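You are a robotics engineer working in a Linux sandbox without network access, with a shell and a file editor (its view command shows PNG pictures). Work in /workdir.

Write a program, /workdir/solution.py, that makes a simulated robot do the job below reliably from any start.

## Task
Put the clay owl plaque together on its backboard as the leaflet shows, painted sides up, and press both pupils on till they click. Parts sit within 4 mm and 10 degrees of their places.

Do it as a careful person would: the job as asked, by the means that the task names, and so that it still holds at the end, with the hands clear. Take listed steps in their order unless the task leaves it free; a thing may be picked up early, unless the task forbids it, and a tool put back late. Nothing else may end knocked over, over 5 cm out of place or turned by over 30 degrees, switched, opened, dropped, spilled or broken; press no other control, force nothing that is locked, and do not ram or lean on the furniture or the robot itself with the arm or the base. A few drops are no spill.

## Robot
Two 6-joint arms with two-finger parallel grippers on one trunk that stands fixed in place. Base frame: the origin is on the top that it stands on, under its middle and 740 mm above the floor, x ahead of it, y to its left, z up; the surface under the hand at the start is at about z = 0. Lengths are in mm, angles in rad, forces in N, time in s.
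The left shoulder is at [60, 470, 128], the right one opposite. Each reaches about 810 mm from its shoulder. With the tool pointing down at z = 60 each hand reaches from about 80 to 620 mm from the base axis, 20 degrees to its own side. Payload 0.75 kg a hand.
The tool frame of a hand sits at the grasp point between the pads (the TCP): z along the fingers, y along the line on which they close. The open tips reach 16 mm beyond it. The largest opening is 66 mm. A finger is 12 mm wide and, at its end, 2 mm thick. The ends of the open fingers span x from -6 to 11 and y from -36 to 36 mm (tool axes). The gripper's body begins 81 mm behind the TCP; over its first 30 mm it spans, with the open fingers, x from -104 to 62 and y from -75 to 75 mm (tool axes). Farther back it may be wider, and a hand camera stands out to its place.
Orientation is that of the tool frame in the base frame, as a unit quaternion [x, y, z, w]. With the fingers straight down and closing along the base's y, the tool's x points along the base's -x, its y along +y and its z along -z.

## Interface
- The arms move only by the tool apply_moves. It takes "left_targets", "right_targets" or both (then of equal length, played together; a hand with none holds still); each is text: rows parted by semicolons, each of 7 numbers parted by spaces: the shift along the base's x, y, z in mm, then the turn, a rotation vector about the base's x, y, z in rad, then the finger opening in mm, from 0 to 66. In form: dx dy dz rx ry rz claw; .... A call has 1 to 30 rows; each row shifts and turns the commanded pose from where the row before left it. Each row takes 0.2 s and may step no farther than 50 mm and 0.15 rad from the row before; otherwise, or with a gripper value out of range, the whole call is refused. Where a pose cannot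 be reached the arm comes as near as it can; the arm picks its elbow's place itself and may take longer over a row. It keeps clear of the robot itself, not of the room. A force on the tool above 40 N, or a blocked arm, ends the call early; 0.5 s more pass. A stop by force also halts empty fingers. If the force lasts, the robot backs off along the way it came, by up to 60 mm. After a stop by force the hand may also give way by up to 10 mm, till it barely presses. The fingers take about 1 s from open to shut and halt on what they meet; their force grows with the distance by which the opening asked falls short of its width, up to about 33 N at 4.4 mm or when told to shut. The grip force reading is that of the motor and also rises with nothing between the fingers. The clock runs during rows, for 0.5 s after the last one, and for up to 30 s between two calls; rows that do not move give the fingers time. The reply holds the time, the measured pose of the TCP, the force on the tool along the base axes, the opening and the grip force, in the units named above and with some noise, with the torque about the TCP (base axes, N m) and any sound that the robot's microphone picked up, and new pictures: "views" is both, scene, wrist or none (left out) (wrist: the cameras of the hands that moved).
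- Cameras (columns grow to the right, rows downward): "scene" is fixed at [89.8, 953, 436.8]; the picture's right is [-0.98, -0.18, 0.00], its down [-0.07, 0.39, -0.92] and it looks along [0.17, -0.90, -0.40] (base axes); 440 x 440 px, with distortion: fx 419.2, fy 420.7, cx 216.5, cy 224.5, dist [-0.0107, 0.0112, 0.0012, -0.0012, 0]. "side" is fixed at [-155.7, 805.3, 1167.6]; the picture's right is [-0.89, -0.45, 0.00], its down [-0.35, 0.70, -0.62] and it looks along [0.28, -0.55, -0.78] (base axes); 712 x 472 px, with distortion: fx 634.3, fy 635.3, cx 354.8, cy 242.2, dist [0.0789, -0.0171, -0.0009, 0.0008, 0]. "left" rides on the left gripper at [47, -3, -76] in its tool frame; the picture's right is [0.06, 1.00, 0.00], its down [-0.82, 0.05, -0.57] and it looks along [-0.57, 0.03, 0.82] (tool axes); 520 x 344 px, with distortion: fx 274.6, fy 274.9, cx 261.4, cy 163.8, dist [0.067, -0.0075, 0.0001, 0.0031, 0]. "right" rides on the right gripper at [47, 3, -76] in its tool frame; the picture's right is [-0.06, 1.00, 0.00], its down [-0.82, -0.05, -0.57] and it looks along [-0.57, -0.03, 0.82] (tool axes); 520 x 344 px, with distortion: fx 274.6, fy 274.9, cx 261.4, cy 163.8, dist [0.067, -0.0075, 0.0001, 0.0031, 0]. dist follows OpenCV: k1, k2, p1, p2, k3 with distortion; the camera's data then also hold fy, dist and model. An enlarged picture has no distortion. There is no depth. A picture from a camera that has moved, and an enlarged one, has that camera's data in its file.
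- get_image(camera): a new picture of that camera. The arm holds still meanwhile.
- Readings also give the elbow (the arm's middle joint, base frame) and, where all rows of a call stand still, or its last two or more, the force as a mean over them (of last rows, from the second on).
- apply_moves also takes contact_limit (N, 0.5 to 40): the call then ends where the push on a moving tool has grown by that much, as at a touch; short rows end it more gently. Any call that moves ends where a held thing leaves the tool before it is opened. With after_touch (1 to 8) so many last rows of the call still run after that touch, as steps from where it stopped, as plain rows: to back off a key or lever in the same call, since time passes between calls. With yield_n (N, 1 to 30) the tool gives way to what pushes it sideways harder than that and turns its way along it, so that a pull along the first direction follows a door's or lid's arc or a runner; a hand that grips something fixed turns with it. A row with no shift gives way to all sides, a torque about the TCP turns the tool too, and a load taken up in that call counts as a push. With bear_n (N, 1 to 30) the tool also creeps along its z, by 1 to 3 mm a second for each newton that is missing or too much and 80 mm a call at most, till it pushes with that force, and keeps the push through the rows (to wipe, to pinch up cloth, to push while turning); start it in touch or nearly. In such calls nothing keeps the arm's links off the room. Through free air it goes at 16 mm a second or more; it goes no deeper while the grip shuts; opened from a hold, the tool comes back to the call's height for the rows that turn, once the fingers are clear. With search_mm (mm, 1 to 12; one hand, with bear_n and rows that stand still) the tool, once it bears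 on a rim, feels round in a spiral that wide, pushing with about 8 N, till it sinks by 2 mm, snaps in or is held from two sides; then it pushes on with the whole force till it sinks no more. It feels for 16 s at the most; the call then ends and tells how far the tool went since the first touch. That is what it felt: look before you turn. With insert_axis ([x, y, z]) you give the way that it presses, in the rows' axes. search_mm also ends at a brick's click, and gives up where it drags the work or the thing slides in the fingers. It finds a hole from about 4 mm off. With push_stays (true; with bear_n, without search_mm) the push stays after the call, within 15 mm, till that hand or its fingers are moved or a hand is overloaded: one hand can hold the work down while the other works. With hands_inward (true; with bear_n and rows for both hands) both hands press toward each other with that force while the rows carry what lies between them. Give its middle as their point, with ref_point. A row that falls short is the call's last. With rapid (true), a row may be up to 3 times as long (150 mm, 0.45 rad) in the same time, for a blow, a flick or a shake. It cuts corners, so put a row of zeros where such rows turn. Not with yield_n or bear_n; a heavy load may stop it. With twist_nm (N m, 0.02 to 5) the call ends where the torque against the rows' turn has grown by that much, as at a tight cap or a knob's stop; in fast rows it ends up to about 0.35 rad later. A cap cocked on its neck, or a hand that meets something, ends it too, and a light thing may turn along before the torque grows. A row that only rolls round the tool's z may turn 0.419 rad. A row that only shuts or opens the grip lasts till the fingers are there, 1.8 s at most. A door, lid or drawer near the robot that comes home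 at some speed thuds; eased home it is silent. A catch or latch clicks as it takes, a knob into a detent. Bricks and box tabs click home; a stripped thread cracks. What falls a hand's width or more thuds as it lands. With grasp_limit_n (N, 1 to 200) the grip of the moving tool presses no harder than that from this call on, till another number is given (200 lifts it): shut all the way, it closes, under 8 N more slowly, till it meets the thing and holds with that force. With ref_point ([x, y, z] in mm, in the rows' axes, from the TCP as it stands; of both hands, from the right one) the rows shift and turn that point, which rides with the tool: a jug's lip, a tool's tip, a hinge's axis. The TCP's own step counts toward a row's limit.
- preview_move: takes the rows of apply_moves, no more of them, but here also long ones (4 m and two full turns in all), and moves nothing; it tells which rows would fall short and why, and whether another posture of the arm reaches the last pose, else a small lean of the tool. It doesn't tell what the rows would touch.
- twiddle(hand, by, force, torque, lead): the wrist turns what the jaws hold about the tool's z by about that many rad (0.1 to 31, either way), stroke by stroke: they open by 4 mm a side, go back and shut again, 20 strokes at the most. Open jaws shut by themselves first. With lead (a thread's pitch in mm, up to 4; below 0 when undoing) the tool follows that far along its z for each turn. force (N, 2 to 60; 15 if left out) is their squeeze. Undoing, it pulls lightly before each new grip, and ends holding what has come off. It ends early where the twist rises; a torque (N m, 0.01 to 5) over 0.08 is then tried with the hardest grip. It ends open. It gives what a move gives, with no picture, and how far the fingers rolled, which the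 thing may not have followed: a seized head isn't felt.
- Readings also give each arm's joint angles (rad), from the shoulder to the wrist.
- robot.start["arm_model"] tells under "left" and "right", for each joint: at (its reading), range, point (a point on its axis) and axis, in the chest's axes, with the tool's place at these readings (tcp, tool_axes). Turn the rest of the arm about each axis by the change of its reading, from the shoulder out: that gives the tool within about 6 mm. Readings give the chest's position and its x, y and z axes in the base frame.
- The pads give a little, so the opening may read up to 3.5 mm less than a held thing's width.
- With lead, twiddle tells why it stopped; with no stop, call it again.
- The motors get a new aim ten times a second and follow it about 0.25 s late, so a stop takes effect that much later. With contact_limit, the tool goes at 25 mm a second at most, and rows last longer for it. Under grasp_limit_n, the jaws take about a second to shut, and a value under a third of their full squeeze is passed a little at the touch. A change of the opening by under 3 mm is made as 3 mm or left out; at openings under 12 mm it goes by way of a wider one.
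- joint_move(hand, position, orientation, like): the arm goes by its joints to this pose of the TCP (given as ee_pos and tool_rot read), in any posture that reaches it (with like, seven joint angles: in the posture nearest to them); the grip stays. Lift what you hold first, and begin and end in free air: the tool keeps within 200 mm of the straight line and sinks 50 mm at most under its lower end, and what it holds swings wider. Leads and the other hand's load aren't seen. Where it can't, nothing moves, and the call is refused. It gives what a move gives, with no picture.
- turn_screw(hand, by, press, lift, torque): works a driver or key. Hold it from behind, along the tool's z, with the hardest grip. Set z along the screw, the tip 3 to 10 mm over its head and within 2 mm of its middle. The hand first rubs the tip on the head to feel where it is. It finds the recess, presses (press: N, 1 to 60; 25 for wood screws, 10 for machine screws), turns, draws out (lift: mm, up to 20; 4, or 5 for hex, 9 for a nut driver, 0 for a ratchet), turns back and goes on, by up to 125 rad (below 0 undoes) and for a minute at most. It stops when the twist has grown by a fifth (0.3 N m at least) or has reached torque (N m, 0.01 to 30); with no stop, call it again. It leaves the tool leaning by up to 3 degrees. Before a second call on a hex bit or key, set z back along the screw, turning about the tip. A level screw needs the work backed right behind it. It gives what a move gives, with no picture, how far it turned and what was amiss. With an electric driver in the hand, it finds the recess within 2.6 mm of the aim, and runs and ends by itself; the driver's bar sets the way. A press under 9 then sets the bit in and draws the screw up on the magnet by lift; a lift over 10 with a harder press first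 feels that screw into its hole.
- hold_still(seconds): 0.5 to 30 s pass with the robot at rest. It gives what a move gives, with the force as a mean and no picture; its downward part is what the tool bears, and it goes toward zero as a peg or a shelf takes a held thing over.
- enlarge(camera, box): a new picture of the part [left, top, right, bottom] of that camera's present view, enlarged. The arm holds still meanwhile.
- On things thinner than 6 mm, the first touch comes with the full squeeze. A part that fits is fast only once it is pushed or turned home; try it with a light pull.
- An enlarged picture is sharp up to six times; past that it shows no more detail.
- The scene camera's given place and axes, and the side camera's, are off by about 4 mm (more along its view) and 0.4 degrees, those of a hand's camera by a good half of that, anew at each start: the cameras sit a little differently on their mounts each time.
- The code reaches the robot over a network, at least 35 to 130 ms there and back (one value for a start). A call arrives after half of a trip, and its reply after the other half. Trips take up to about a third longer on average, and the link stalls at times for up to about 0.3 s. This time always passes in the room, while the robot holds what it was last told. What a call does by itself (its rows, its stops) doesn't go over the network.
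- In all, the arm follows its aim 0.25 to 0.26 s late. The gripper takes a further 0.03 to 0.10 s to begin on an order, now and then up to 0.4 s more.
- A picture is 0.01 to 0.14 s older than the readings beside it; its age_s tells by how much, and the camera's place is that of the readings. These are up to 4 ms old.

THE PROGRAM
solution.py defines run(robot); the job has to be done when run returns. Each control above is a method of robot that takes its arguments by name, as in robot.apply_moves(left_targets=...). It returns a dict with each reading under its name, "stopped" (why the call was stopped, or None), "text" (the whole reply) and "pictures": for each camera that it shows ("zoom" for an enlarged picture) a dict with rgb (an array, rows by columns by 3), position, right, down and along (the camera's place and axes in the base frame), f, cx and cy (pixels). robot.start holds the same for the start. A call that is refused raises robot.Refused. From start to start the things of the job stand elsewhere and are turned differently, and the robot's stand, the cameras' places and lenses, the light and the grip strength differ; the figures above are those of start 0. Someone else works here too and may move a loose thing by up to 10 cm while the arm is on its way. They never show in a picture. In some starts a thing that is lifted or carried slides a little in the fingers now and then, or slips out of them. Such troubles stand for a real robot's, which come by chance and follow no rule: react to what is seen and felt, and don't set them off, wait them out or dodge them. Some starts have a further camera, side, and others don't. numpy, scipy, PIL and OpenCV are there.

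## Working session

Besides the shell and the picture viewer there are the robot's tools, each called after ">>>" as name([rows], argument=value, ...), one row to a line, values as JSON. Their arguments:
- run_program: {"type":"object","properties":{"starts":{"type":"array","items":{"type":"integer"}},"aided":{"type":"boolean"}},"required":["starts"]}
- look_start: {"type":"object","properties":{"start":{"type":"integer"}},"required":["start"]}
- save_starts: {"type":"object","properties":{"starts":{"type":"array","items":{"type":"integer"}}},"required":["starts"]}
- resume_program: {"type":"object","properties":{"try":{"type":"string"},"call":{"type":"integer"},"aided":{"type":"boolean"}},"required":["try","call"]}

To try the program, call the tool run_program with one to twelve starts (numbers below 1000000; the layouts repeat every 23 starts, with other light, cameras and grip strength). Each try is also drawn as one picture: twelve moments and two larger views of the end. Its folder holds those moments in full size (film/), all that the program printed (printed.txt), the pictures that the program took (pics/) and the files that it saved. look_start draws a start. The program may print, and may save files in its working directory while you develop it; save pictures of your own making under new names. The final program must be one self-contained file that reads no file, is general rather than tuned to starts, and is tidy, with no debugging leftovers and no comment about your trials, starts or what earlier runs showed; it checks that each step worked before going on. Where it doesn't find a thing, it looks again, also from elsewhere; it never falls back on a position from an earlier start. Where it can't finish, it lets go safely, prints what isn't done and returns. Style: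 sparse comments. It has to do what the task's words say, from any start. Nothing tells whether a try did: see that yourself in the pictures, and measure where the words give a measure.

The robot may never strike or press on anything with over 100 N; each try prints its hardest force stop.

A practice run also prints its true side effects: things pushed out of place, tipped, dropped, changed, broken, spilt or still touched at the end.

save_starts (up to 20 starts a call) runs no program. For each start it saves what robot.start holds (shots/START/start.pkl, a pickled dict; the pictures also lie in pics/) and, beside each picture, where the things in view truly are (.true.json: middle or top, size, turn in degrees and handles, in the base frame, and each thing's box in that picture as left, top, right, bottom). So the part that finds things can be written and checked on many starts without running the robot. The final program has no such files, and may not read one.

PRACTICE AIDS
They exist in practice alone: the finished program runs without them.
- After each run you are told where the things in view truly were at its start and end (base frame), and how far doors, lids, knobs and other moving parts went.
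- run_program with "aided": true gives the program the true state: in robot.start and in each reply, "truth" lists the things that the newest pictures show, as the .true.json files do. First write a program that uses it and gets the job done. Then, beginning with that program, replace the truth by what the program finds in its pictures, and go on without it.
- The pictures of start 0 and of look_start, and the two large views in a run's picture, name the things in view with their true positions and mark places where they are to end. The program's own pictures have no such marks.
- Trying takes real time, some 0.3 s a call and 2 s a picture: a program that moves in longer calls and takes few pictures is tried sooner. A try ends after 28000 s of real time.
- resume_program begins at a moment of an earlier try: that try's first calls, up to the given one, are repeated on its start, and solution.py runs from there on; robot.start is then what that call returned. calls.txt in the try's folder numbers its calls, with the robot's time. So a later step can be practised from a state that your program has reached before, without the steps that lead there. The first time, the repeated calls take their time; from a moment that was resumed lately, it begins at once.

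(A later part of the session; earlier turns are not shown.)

```bash
cd /workdir && cat src/e_arm.py && cat lib.py
```

```text
# ---------------------------------------------------------------- the arms

UPPER, BEND, FORE, WRIST = 305.9, 0.1974, 300.0, 199.7
LIMITS = np.array([[-2.9, -1.7, 0.62, -2.9, 0.3, -2.9], [2.9, 1.12, 3.0, 2.9, 2.1, 2.9]])
DOWN = pose(R=np.diag([-1.0, 1, -1]))
WIDE = 66.0
STIFFNESS = 118e3  # of a joint, N mm / rad

# The robot keeps these balls (x, y, z, radius) round its hands off these posts (x, y, radius, height) of its stand.
BALLS = np.array([(-77, 0, -107, 46), (24, 0, -86, 46)]
                 + [ball for s in (1, -1) for ball in ((-2, 57 * s, -90, 42), (1, 37 * s, -34, 42))])
POSTS = np.array([(0, 0, 31, 65), (-13, 0, 0, 400)]
                 + [(60, y, *size) for y in (470, -470) for size in ((97, 73), (9, 220))])


def aimed(x, y, z, heading, tilt=0.0):
    """The tool pointing down, its camera looking toward heading and its fingers leaning that way by tilt."""
    return flat(x, y, heading, z) @ pose(R=rot_y(-tilt)) @ DOWN


def heading_of(T):
    return np.arctan2(-T[0, 1], T[1, 1])


def blend(A, B, t, turn=0.0):
    """The pose at the share t of the way from A to B, turning about the vertical by turn."""
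    rest = rotvec(rot_z(-turn) @ B[:3, :3] @ A[:3, :3].T)
    return pose(A[:3, 3] + t * (B[:3, 3] - A[:3, 3]), rot_z(t * turn) @ rot(t * rest) @ A[:3, :3])


class Halted(Exception):
    """A move was cut short."""


class Arm:
    """One arm. It learns how far its readings are off (errors) and how far its joints trail their aim (lag)."""

    def __init__(self, robot, side):
        self.robot, self.side = robot, side
        self.sign = 1 if side == "left" else -1
        self.shoulder = np.array([60, 470 * self.sign, 128.0])
        self.errors, self.lag = np.zeros(9), np.zeros(6)
        self.play = np.array([-0.025, 0.0])  # the shoulder's lag as it lifts and as it lowers
        self.slack = 0.0  # where the first joint's aim stands within its play
        self.claw, self.held, self.free_push, self.clicks, self.parked = WIDE, None, 5.0, 0, False
        self.note(robot.start)
        self.aim, self.synced = self.reading, False
        self.lens = inv(self.reading) @ Picture(robot.start["pictures"][side]).T
        self.table_tone, self.last_look, self.calibrated = None, self.q, False

    def forward(self, q):
        base = rot_z(q[0])
        fore = base @ rot_y(q[1] + q[2])
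        R = fore @ rot_z(q[3]) @ rot_y(q[4]) @ rot_z(q[5])
        return pose(self.shoulder + UPPER * (base @ rot_y(q[1] + BEND))[:, 2] + FORE * fore[:, 2] + WRIST * R[:, 2], R)

    def joints(self, T):
        w = T[:3, 3] - WRIST * T[:3, 2] - self.shoulder
        d, base, lean = norm(w), np.arctan2(w[1], w[0]), np.arctan2(np.hypot(w[0], w[1]), w[2])
        upper = lean - np.arccos(min(1, (UPPER ** 2 + d * d - FORE ** 2) / (2 * UPPER * d)))
        fore = lean + np.arccos(np.clip((FORE ** 2 + d * d - UPPER ** 2) / (2 * FORE * d), -1, 1))
        M = (rot_z(base) @ rot_y(fore)).T @ T[:3, :3]
        return np.array([base, upper - BEND, fore - upper + BEND, np.arctan2(M[1, 2], M[0, 2]),
                         np.arccos(np.clip(M[2, 2], -1, 1)), np.arctan2(M[2, 1], -M[2, 0])])

    def jacobian(self):
        T = self.forward(self.q)
        return np.array([between(T, self.forward(self.q + step)) for step in np.eye(6) * 1e-5]).T * 1e5

    @property
    def tool(self):
        return pose(self.errors[6:]) @ self.forward(self.q + self.errors[:6])

    def needed(self, T):
        """The joint readings at which the tool is truly at T."""
        return self.joints(pose(-self.errors[6:]) @ T) - self.errors[:6]

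    def leeway(self, q):
        """How far the hand is from the robot's own stand."""
        middles = apply(self.forward(q), BALLS[:, :3])[:, None]
        beside, above = norm(middles[..., :2] - POSTS[:, :2], axis=2) - POSTS[:, 2], middles[..., 2] - POSTS[:, 3]
        return (np.hypot(np.maximum(beside, 0), np.maximum(above, 0)) - BALLS[:, 3:]).min()

    def strain(self, T, wall):
        """How far the arm would be past its limits, in its stand, or with its elbow in the wall on the right."""
        q = self.needed(T)
        elbow = self.shoulder[1] + (rot_z(q[0]) @ rot_y(q[1]) @ (-20, 0, 300))[1] - 25 * abs(np.cos(q[0]))
        return (np.maximum(0, np.maximum(LIMITS[0] - q, q - LIMITS[1])).sum()
                + (max(0, 2 - self.leeway(q)) + max(0, wall + 3 - elbow)) / 300)

    def note(self, reply):
        turn = Rotation.from_quat(reply[self.side + "_tool_rot"]).as_matrix()
        self.reading = pose(reply[self.side + "_ee_pos"], turn)
        self.q, self.opening = self.joints(self.reading), reply[self.side + "_grip_width"]
        self.push = reply.get(self.side + "_mean force", reply[self.side + "_contact_force"])[2]
        self.clicks += any(sound in str(reply.get("heard")) for sound in ("snap", "click"))
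        self.reply = reply

    def picture(self):
        self.send([self.aim], views="wrist")
        picture = Picture(self.reply["pictures"][self.side])
        picture.lens, picture.T = self.lens, self.tool @ self.lens
        return picture

    def send(self, aims, **options):
        rows = []
        for aim in aims:
            step = between(self.aim, aim)
            n = int(max(norm(step[:3]) / 48, norm(step[3:]) / 0.148)) + 1
            rows += [" ".join(f"{v:.6f}" for v in (*step / n, self.claw))] * n
            self.aim = aim
        for i in range(0, len(rows), 30):
            reply = self.robot.apply_moves(**{self.side + "_targets": ";".join(rows[i:i + 30])}, **options)
            self.note(reply)
            if reply["stopped"] or "out of reach" in reply["text"]:
                self.aim, self.synced = self.reading, False
                raise Halted(reply["stopped"] or "out of reach")

    def sync(self):
        """Sets the aim to a known pose; only in free air."""
        if not self.synced:
            aim = self.forward(self.q + self.lag + np.eye(6)[1] * self.play.mean())
            try:
                self.note(self.robot.joint_move(hand=self.side, position=aim[:3, 3].tolist(),
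                                                orientation=Rotation.from_matrix(aim[:3, :3]).as_quat().tolist()))
                self.aim, self.synced = aim, True
            except self.robot.Refused:
                pass

    def grip(self, opening):
        self.claw = float(np.clip(opening, 0, WIDE))
        self.send([self.aim] * 2)

    def leg(self, A, B, pace=32.0):
        """Poses from A to B, one a row, turning the way that the last joint can."""
        change = self.needed(B) - self.needed(A)
        turn = change[0] - change[5] + wrap(heading_of(B) - heading_of(A) - change[0] + change[5])
        lean = norm(rotvec(rot_z(-turn) @ B[:3, :3] @ A[:3, :3].T))
        n = int(max(norm(B[:3, 3] - A[:3, 3]) / pace, np.hypot(turn, lean) / 0.125)) + 3
        speeds = np.minimum(np.minimum(np.arange(1, n + 1), np.arange(n, 0, -1)), 3)
        return [blend(A, B, t, turn) for t in np.cumsum(speeds) / speeds.sum()]

    def follow(self, start, poses, lead):
        """Aims the joints by lead ahead of the poses, the shoulder across its play wherever it turns back."""
        angle, aims, run, before, twist = start[1], [], 0.0, self.q[0], self.joints(self.aim)[0]
        for T in poses:
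            goal = self.needed(T)
            change = goal[1] - angle
            if abs(change) > 0.003:
                lead[1] = max(lead[1], self.play[1]) if change > 0 else min(lead[1], self.play[0])
                angle, run = goal[1], change + run * (change * run > 0)
            aims.append(self.forward(goal + lead))
        self.send(aims + aims[-1:] * 2)
        self.slack = np.clip(self.slack + self.joints(self.aim)[0] - twist - self.q[0] + before, -0.002, 0.002)
        return run

    def learn(self, run, sunk):
        lag = self.joints(self.aim) - self.q
        if sunk > 4:
            self.free_push = self.push
        if abs(run) > 0.008:
            self.play[int(run > 0)] += 0.6 * np.clip(lag[1] - self.play[int(run > 0)], -0.02, 0.02)
            self.play[int(run < 0)] = self.play[int(run > 0)] - np.sign(run) * max(np.diff(self.play)[0], 0.015)
        self.lag += 0.25 * (np.clip(lag, -0.03, 0.03) - self.lag) * (1, 0, 1, 1, 1, 1)

    def glide(self, poses):
        lead = self.lag + np.eye(6)[1] * np.clip(self.joints(self.aim)[1] - self.q[1], *self.play)
        self.learn(self.follow(self.q, poses, lead), poses[-min(4, len(poses))][2, 3] - poses[-1][2, 3])

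    def nudge(self, step):
        """Moves the aim by as much as moves the tool by this step."""
        n, start = int(norm(step[:3]) / 6) + 1, self.tool
        poses = [nudged(start, step * (i + 1) / n) for i in range(n)]
        lead, swing = self.joints(self.aim) - self.q, self.needed(poses[-1])[0] - self.q[0]
        lead[0] += 0.002 * np.sign(swing) * (abs(swing) > 0.0008) - self.slack
        self.follow(self.q, poses, lead)

    def bear(self, force):
        """Sets the aim deeper such that the soft joints push straight down by this much more."""
        self.send([self.forward(self.joints(self.aim) - force * self.jacobian()[2] / STIFFNESS)] * 3)

    def wipe(self, way, force):
        """Bears on what is under the fingertips and takes them along a way."""
        n = int(norm(way) / 5) + 1
        self.send([self.aim] * 8 + [pose(way * (i + 1) / n) @ self.aim for i in range(n)], bear_n=force)
        self.aim, self.synced = self.reading, False

    def steer(self, target):
        """One correcting move in free air; what is within the joints' scatter is left."""
        miss, angle, height = between(self.tool, target), self.q[1], self.tool[2, 3]
        self.nudge(miss - np.clip(miss, -spread(0.1, 0.1, 0.25, 0.1), spread(0.1, 0.1, 0.25, 0.1)))
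        self.learn(self.q[1] - angle, height - self.tool[2, 3])
import sys,json,pickle,time,glob
sys.path.insert(0,'/workdir');sys.path.insert(0,'/workdir/src')
import build
exec(compile(build.src,'/workdir/tmp/all.py','exec'));open('/workdir/tmp/all.py','w').write(build.src)
from kin import loadlog
from mont import mont
np.set_printoptions(suppress=True,linewidth=200,precision=1)
def imread(f): return cv2.imread(f)[...,::-1]
def replay(d):
    """the log with pictures attached"""
    L=loadlog(d);groups={}
    for f in glob.glob(d+'/pics/*.png'):
        n,c=f.split('/')[-1][:-4].split('_',1);groups.setdefault(int(n),{})[c]=f
    gs=[groups[k] for k in sorted(groups)];i=0
    for n,name,kw,r,t in L:
        if r['pictures']:
            if i>=len(gs): r['pictures']={};continue
            for c,p in r['pictures'].items(): p['file']=gs[i][c]
            i+=1
    for p in L[0][3]['pictures'].values(): p['rgb']=imread(p['file'])
    return L
class Fake:
    class Refused(Exception): pass
    def __init__(s,start): s.start=start
def shot(arm,r):
    arm.note(r);d=dict(r['pictures'][arm.side]);d['rgb']=imread(d['file']);p=Picture(d);p.lens,p.T=arm.lens,arm.tool@arm.lens;return p
def draw(picture,bodies,sc=1.5,gam=.7):
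    im=cv2.resize((255*(picture.rgb/255)**gam).astype('u1'),None,fx=sc,fy=sc,interpolation=cv2.INTER_CUBIC)
    e=Edges(picture,bodies);e.search(2.5,0*e.uv)
    if len(e.uv):
        r,_,X=e.misfit();uv=picture.pixels(X)
        for p,f,x in zip(uv,e.found,r):
            cv2.circle(im,tuple((((p+.5)*sc-.5)*16).astype(int)),12,(0,255,0) if f and abs(x)<1 else (255,0,0),-1,cv2.LINE_AA,4)
    return im
def thaw(d,n=None):
    s=open('/workdir/src/dev.py').read();exec(s[:s.index('np.set')]+s[s.index('def _thaw'):s.index('_fill=')],globals())
    ck=pickle.load(open(d+'/ck.pkl','rb'));return _thaw(ck[n if n is not None else max(ck)],None)
def roommap(J):
    r=J.room;im=np.zeros(r.bare.shape+(3,),'u1');im[r.bare]=(0,90,0);im[r.taken&~r.bare]=(200,200,200);im[...,0]=np.maximum(im[...,0],(r.relief.heights>0)*120)
    im=cv2.resize(im,None,fx=3,fy=3,interpolation=cv2.INTER_NEAREST)
    for b in J.bench.plaque+J.bench.loose:
        for c in b.model.convex: cv2.polylines(im,[cv2.convexHull(((apply(b.T,c)[:,1::-1]-r.SPOTS[0,0,::-1])/2+1).astype(np.int32))],True,(255,255,0))
    return im[::-1,::-1].copy()
```

```bash
cd /workdir && cat src/c_vision.py && grep -n "calibrat\|fingertips" src/*.py && sed -n 1,50p src/b_model.py
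```

```text
# ---------------------------------------------------------------- seeing

def tone(rgb):
    """Colour as brightness (at half weight) and two hues; a camera's gain and cast only shift these."""
    r, g, b = np.moveaxis(np.log(np.asarray(rgb, np.float32) + 8), -1, 0)
    return np.stack([(r + 2 * g + b) / 8, r - g, 0.7 * (b - g)], -1)


def lookup(image, uv):
    uv = np.asarray(uv, np.float32)
    grid = uv.reshape(len(uv), -1, 2)
    values = cv2.remap(image, grid[..., 0], grid[..., 1], cv2.INTER_LINEAR, borderMode=cv2.BORDER_REPLICATE)
    return values.reshape(uv.shape[:-1] + image.shape[2:])


class Picture:
    """T is the camera's pose in the room, lens its pose on the tool."""

    def __init__(self, data):
        self.rgb = np.asarray(data["rgb"], np.float32)
        self.size = np.array(self.rgb.shape[1::-1])
        self.f = np.array([data["f"], data.get("fy", data["f"])], float)
        self.centre = np.array([data["cx"], data["cy"]], float)
        self.dist = np.array(data.get("dist", [0] * 5), float)
        u, _, v = np.linalg.svd(np.array([data["right"], data["down"], data["along"]], float).T)
        self.T, self.lens = pose(data["position"], u @ v), np.eye(4)
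        self.tones = tone(cv2.GaussianBlur(self.rgb, (0, 0), 0.7))

    def pixels(self, local):
        xy = np.clip(local[..., :2] / np.maximum(local[..., 2:], 1e-3), -1.6, 1.6)
        x, y = xy[..., 0], xy[..., 1]
        r2 = x * x + y * y
        k1, k2, p1, p2, _ = self.dist
        g = 1 + r2 * (k1 + r2 * k2)
        bent = np.stack([x * g + 2 * p1 * x * y + p2 * (r2 + 2 * x * x),
                         y * g + p1 * (r2 + 2 * y * y) + 2 * p2 * x * y], -1)
        return bent * self.f + self.centre

    def rays(self, uv):
        d = np.concatenate([(uv - self.centre) / self.f, np.ones(uv.shape[:-1] + (1,))], -1)
        for _ in range(4):
            d[..., :2] -= 0.92 * (self.pixels(d) - uv) / self.f
        return unit(d)

    def holds(self, uv, margin=0):
        return np.all((uv >= margin) & (uv <= self.size - 1 - margin), -1)

    def cover(self, bodies):
        """The pixels that these bodies take up."""
        mask = np.zeros(self.size[::-1], np.uint8)
        for body in bodies:
            for corners in body.model.convex:
                X = apply(body.local(self), corners)
                if X[:, 2].min() > 1:
                    uv = X[:, :2] / X[:, 2:] * self.f + self.centre if body.carried else self.pixels(X)
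                    cv2.fillConvexPoly(mask, cv2.convexHull(uv.round().astype(np.int32)), 1)
        return mask


class Body:
    """A model at a pose, in the tool's frame if carried.

    A fit moves it by its own spread and, through its basis, with the unknowns that all bodies share.
    """

    def __init__(self, model, T, own=None, basis=None, carried=False, measured=True):
        self.model, self.T, self.own, self.basis = model, T, own, basis
        self.carried, self.measured = carried, measured
        self.edges, self.support = 0, 0.0

    def local(self, picture):
        return inv(picture.lens if self.carried else picture.T) @ self.T

    def seen(self, support=0.6, edges=25):
        return self.support >= support and self.edges >= edges


def cast(bodies, picture, rays):
    """Distance, body index (-1 for the table) and colour of what the camera's rays meet first."""
    down = rays @ picture.T[2, :3]
    depth = np.where(down < -1e-3, -picture.T[2, 3] / np.minimum(down, -1e-3), 1e6) + 20
    owner = np.full(len(rays), -1)
    colour = np.tile(np.array(TABLE, float), (len(rays), 1))

    def near(directions, middle, radius):
        distance = norm(middle)
        if distance <= radius:
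            return np.arange(len(directions))
        return np.nonzero(directions @ middle > np.sqrt(distance ** 2 - radius ** 2))[0]

    for index, body in enumerate(bodies):
        L = body.local(picture)
        some = near(rays, apply(L, body.model.middle), body.model.radius)
        if not len(some):
            continue
        origin, directions, up = inv(L)[:3, 3], rays[some] @ L[:3, :3], (picture.T @ L)[2, :3]
        for planes, middle, radius, paint, shade in body.model.parts:
            few = near(directions, middle - origin, radius)
            if not len(few):
                continue
            slope = directions[few] @ planes[:, :3].T + 1e-12
            t = -(planes[:, :3] @ origin + planes[:, 3]) / slope
            entering = np.where(slope < 0, t, -1e9)
            enter, leave = entering.max(1), np.where(slope > 0, t, 1e9).min(1)
            hit = (enter < leave) & (enter > 0) & (enter < depth[some[few]] - 1e-3)
            ids = some[few[hit]]
            depth[ids], owner[ids] = enter[hit], index
            normals = planes[entering[hit].argmax(1), :3]
            lit = np.clip((normals @ up - np.maximum(normals[:, 2], 0) * (normals[:, 2] < 0.7)) / 0.45, 0, 1)
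            colour[ids] = np.outer(shade + (1 - shade) * lit, paint)
    return depth, owner, colour


class Edges:
    """The bodies' edges that a picture should show, and where it does show them."""

    def __init__(self, picture, bodies):
        self.picture, self.bodies = picture, bodies
        rows = [np.zeros((0, 7))]
        for index, body in enumerate(bodies):
            if body.measured:
                m, L = body.model, body.local(picture)
                sight = inv(L)[:3, 3] - m.points
                front = [np.sum(sight * n, 1) > 0 for n in m.faces]
                ids = np.nonzero((front[0] != front[1]) | (front[0] & m.sharp))[0]
                X = apply(L, m.points[ids])
                uv = picture.pixels(X)
                tangent = picture.pixels(X + 0.1 * m.tangents[ids] @ L[:3, :3].T) - uv
                good = np.nonzero(picture.holds(uv, 5) & (X[:, 2] > 20) & (norm(tangent, axis=1) > 0.02))[0]
                cell = max(2.5, norm(tangent[good], axis=1).sum() / 60)
                good = good[np.unique((uv[good] // cell) @ (1, 4096), return_index=True)[1]]
                rows.append(np.c_[np.full(len(good), index), ids[good], uv[good],
                                  unit(tangent[good]) @ [[0, 1], [-1, 0]], norm(X[good], axis=1)])
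        rows = np.vstack(rows)
        offsets = np.array([-2.6, -0.6, 0, 0.6, 2.6, 0, 0]) + np.outer(7 * picture.f[0] / rows[:, 6], [0] * 5 + [-1, 1])
        rays = picture.rays(rows[:, None, 2:4] + offsets[..., None] * rows[:, None, 4:6])
        depth, owner, colour = cast(bodies, picture, rays.reshape(-1, 3))
        depth, owner, colour = depth.reshape(-1, 7), owner.reshape(-1, 7), colour.reshape(-1, 7, 3)
        level = np.c_[depth, rows[:, 6]] * (rays @ picture.T[2, :3])[:, [0, 1, 2, 3, 4, 5, 6, 2]]
        fixed = np.array([not b.carried for b in bodies] + [False])
        for near, far in (([0, 1], 5), ([3, 4], 6)):
            crevice = fixed[owner[:, far]] & (level[:, near].mean(1) < level[:, [far, 7]].min(1) - 3)
            colour[np.ix_(crevice, near)] *= 0.35
        owner, shades = owner[:, :5], tone(colour)
        contrast = shades[:, 3] - shades[:, 1]
        blind = np.array([b.carried and not b.measured for b in bodies] + [False])
        keep = ((depth[:, 2] > rows[:, 6] - 0.4) & (norm(contrast, axis=1) > 0.09) & ~blind[owner].any(1)
                & (norm(shades[:, [0, 4]] - shades[:, [1, 3]], axis=2).max(1) < 0.04)
                & (owner[:, [1, 3]] == rows[:, :1]).any(1))
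        shadow = np.outer(np.clip((depth[:, 1] - depth[:, 3]) / 4, -1, 1), (0.3, 0, 0))
        shadow[shadow[:, 0] * contrast[:, 0] < -0.08] = 0
        self.dimmed = (unit(contrast + shadow) * norm(contrast, axis=1, keepdims=True))[keep]
        rows = rows[keep]
        self.body, samples = rows[:, :2].astype(int).T
        self.uv, self.normal, self.contrast = rows[:, 2:4], rows[:, 4:6], contrast[keep]
        self.points = np.array([bodies[b].model.points[s] for b, s in zip(self.body, samples)]).reshape(-1, 3)
        self.target, self.found = self.uv.copy(), np.zeros(len(rows), bool)
        # Of the edges of a thing that is held or leans, either side may be the brighter.
        self.unlit = np.array([b.carried or lean_of(b.T) > 0.2 for b in bodies])[self.body]
        self.strong = norm(self.contrast * (1 - np.outer(self.unlit, (0.5, 0, 0))), axis=1) > 0.2

    def response(self, ids, uv):
        """How well the picture shows these edges at these pixels, with or without a shadow on their far side."""
        across = 1.6 * self.normal[ids, None]
        step = lookup(self.picture.tones, uv + across) - lookup(self.picture.tones, uv - across)
        contrast = np.stack([self.contrast[ids, None], self.dimmed[ids, None]])
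        along = np.sum(step * contrast, -1) / np.sum(contrast ** 2, -1)
        size = norm(step, axis=-1)
        along *= np.clip(along * norm(contrast, axis=-1) / (size + 0.01), 0, 1) ** 2
        either_way = 0.5 * np.tanh(size / np.maximum(0.15, 0.55 * norm(contrast[0], axis=-1)))
        return np.maximum(along.max(0), self.unlit[ids, None] * either_way)

    def best_shift(self, ids, reach):
        """The shift in the picture that lays these edges best on the picture's."""
        if len(ids) < 10:
            return np.zeros(2)
        ids = ids[::len(ids) // 300 + 1]
        steps = np.arange(-reach, reach + 0.1, 2.0)
        shifts = np.stack(np.meshgrid(steps, steps), -1).reshape(-1, 2)
        score = np.clip(self.response(ids, self.uv[ids, None] + shifts), 0, 0.7).mean(0)
        score = cv2.GaussianBlur(score.reshape(len(steps), -1), (0, 0), 0.8).ravel()
        return shifts[np.argmax(score * (1 - 0.1 * np.sum(shifts ** 2, 1) / reach ** 2))]

    def search(self, reach, shift):
        if not len(self.uv):
            return
        ids = np.arange(len(self.uv))
        steps = np.arange(-reach - 0.5, reach + 0.6, 0.5)
        start, normal = (self.uv + shift)[:, None], self.normal[:, None]
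        sideways = [k * normal @ [[0, 1], [-1, 0]] for k in (-1, 0, 1)]
        r = gaussian_filter1d(sum(self.response(ids, start + steps[:, None] * normal + s) for s in sideways) / 3, 1, 1)
        peak = (r[:, 1:-1] >= r[:, :-2]) & (r[:, 1:-1] > r[:, 2:]) & (r[:, 1:-1] > 0.22)
        score = peak * np.minimum(r[:, 1:-1], 0.8) * np.exp(-0.7 * (steps[1:-1] / reach) ** 2)
        start = start + steps[1 + score.argmax(1), None, None] * normal
        # In tones, a blurred edge seems to lie on its dark side.
        rise = lookup(self.picture.tones, start + 2 * normal) - lookup(self.picture.tones, start - 2 * normal)
        start = start + 2 * rise[..., :1] * normal
        fine = np.arange(-3.5, 3.6, 0.5)
        line = sum(lookup(self.picture.rgb, start + fine[:, None] * normal + s) for s in sideways)
        weights = (line[:, 11] - line[:, 3]) / (line[:, 11] + line[:, 3] + 60)
        slope = gaussian_filter1d(np.sum(line * weights[:, None], -1), 1.4, 1, order=1, mode="nearest")
        k = 4 + slope[:, 4:11].argmax(1)
        a, b, c = (slope[ids, k + j] for j in (-1, 0, 1))
        offset = fine[k] + 0.25 * (a - c) / np.minimum(a - 2 * b + c, -1e-6)
        offset += 0.37 * np.clip(self.contrast[:, 0], -0.5, 0.5)  # the brighter side bleeds over
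        self.found = (score.max(1) > 0) & (b >= a) & (b >= c)
        self.target = start[:, 0] + np.clip(offset, -2, 2)[:, None] * self.normal

    def misfit(self):
        """Distances in pixels from the found edges, their gradients and the points, in the camera's frame."""
        frames = np.array([b.local(self.picture) for b in self.bodies])[self.body]
        X = np.einsum("nij,nj->ni", frames[:, :3, :3], self.points) + frames[:, :3, 3]
        gradient = self.normal * self.picture.f / X[:, 2:]
        gradient = np.c_[gradient, -np.sum(gradient * X[:, :2], 1) / X[:, 2]]
        return np.sum((self.picture.pixels(X) - self.target) * self.normal, 1), gradient, X


def fit(picture, eye, bodies, doubt, reaches=(6, 3, 2.5), sweep=0):
    """Moves the eye (the tool that bears the camera) and the bodies till their edges lie on the picture's.

    doubt is the covariance of the shared unknowns; their correction and new covariance are returned.
    """
    n, private = len(doubt), [b for b in bodies if b.own is not None]
    prior = np.diag(np.concatenate([np.ones(n)] + [b.own ** -2.0 for b in private]))
    prior[:n, :n] = np.linalg.inv(doubt)
    first, moves = {}, {}
    for b in [eye] + bodies:
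        first[b], moves[b] = b.T, np.zeros((6, len(prior)))
        if b.basis is not None:
            moves[b][:, :n] = b.basis
    for i, b in enumerate(private):
        moves[b][:, n + 6 * i:n + 6 * i + 6] = np.eye(6)
    x = np.zeros(len(prior))
    picture.T = eye.T @ picture.lens
    for reach in reaches:
        edges = Edges(picture, bodies)
        shift = np.zeros((len(edges.uv), 2))
        if sweep:
            group = np.array([i if b.basis is None else -1 for i, b in enumerate(bodies)])[edges.body]
            for g in np.unique(group):
                shift[group == g] = edges.best_shift(np.nonzero(group == g)[0], sweep)
        edges.search(reach, shift)
        for width in ([sweep] if sweep else []) + [reach / k for k in (1, 2, 3, 4, 5)]:
            r, gradient, X = edges.misfit()
            J = np.zeros((len(r), len(x)))
            for index in np.unique(edges.body):
                body, ids = bodies[index], edges.body == index
                camera = picture.lens if body.carried else picture.T
                g, P = gradient[ids] @ camera[:3, :3].T, apply(camera, X[ids])
                for b, sign in ((body, 1),) if body.carried else ((body, 1), (eye, -1)):
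                    J[ids] += sign * np.c_[g, np.cross(P - b.T[:3, 3], g)] @ moves[b]
            crowd = 1 + np.bincount(edges.body)[edges.body] / 100
            weight = edges.found / (1 + (r / width) ** 2) ** 2 / max(0.6, width) ** 2 / crowd
            H = prior + J.T @ (J * weight[:, None])
            x -= np.linalg.solve(H, prior @ x + J.T @ (weight * r))
            for b in first:
                b.T = nudged(first[b], moves[b] @ x)
            picture.T = eye.T @ picture.lens
        sweep = 0
    r, _, X = edges.misfit()
    for index, b in enumerate(bodies):
        close = edges.found & (abs(r) < np.maximum(1.0, (b.basis is not None) * 0.65 * picture.f[0] / X[:, 2]))
        clear = (edges.body == index) & (close | edges.strong)
        b.edges = clear.sum()
        b.support = close[clear].sum() / max(b.edges, 1)
    return x[:n], np.linalg.inv(H)[:n, :n]
src/d_shapes.py:184:def fingertips(opening):
src/e_arm.py:51:        self.table_tone, self.last_look, self.calibrated = None, self.q, False
src/e_arm.py:185:        """Bears on what is under the fingertips and takes them along a way."""
src/f_room.py:41:    def calibrate(self, arm, picture):
src/f_room.py:43:        tips = Body(fingertips(arm.opening), np.eye(4), spread(3, 3, 0.3, 0.3), carried=True)
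src/f_room.py:47:            arm.calibrated = True
src/h_plan.py:16:    """A way to hold a piece: the tool's pose in the piece's frame, with the fingertips some height over its sole."""
src/h_plan.py:141:        """Costs, arms and tool poses for putting the shut fingertips on the middle of a piece at T."""
src/h_plan.py:152:        """The arm and tool pose for putting the fingertips on a pupil's dome."""
src/i_job.py:23:            self.bench.calibrate(arm, picture)
src/i_job.py:146:            if not arm.calibrated:
src/i_job.py:147:                bench.calibrate(arm, picture)
src/i_job.py:415:        """Pushes on a pupil, with the fingertips a little apart, till it clicks."""

# ---------------------------------------------------------------- models

class Model:
    """A rigid thing made of convex parts: (corners, colour, brightness of the side faces)."""

    def __init__(self, parts, step=1.0, cut=-np.inf):
        self.parts, samples, first = [], [], 0
        for corners, colour, shade in parts:
            hull = ConvexHull(corners)
            middle = (corners.min(0) + corners.max(0)) / 2
            planes = np.unique(hull.equations.round(6), axis=0)
            self.parts.append((planes, middle, norm(corners - middle, axis=1).max(), np.array(colour, float), shade))
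            normals = hull.equations[:, :3]
            for f, k in zip(*np.nonzero(hull.neighbors > np.arange(len(normals))[:, None])):
                g = hull.neighbors[f, k]
                a, b = np.delete(hull.simplices[f], k)
                if normals[f] @ normals[g] < 0.99999 and corners[[a, b], 2].max() > cut:
                    n = max(1, round(norm(corners[a] - corners[b]) / step))
                    samples += [(first + a, first + b, (i + 0.5) / n, *normals[f], *normals[g]) for i in range(n)]
            first += len(corners)
        samples = np.array(samples)
        self.corners = np.vstack([p[0] for p in parts])
        a, b = self.corners[samples[:, :2].astype(int).T]
        self.points, self.tangents = a + samples[:, 2:3] * (b - a), unit(b - a)
        self.faces = samples[:, 3:6], samples[:, 6:9]
        self.sharp = np.sum(self.faces[0] * self.faces[1], 1) < 0.5
        self.middle = (self.corners.min(0) + self.corners.max(0)) / 2
        self.radius = norm(self.corners - self.middle, axis=1).max()
        self.convex = [p[0] for p in parts]


def rim(x, y, r, z, n=None):
    n = n or (1 if r == 0 else 8 if r < 1.2 else 16 if r < 4.3 else 32)
    a = np.arange(n) * 2 * PI / n
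    return np.c_[x + r * np.cos(a), y + r * np.sin(a), np.full(n, float(z))]


def slab(circles, colour, top=10.0, bottom=0.0, shade=0.5, n=None):
    """The upright prism round some circles (x, y, radius)."""
    return np.vstack([rim(*c, z, n) for c in circles for z in (bottom, top)]), colour, shade


def both_sides(circles):
    return [(s * x, y, r) for x, y, r in circles for s in ((1, -1) if x else (1,))]


def mirrored(parts):
    return [(corners * (-1, 1, 1), colour, shade) for corners, colour, shade in parts]
```

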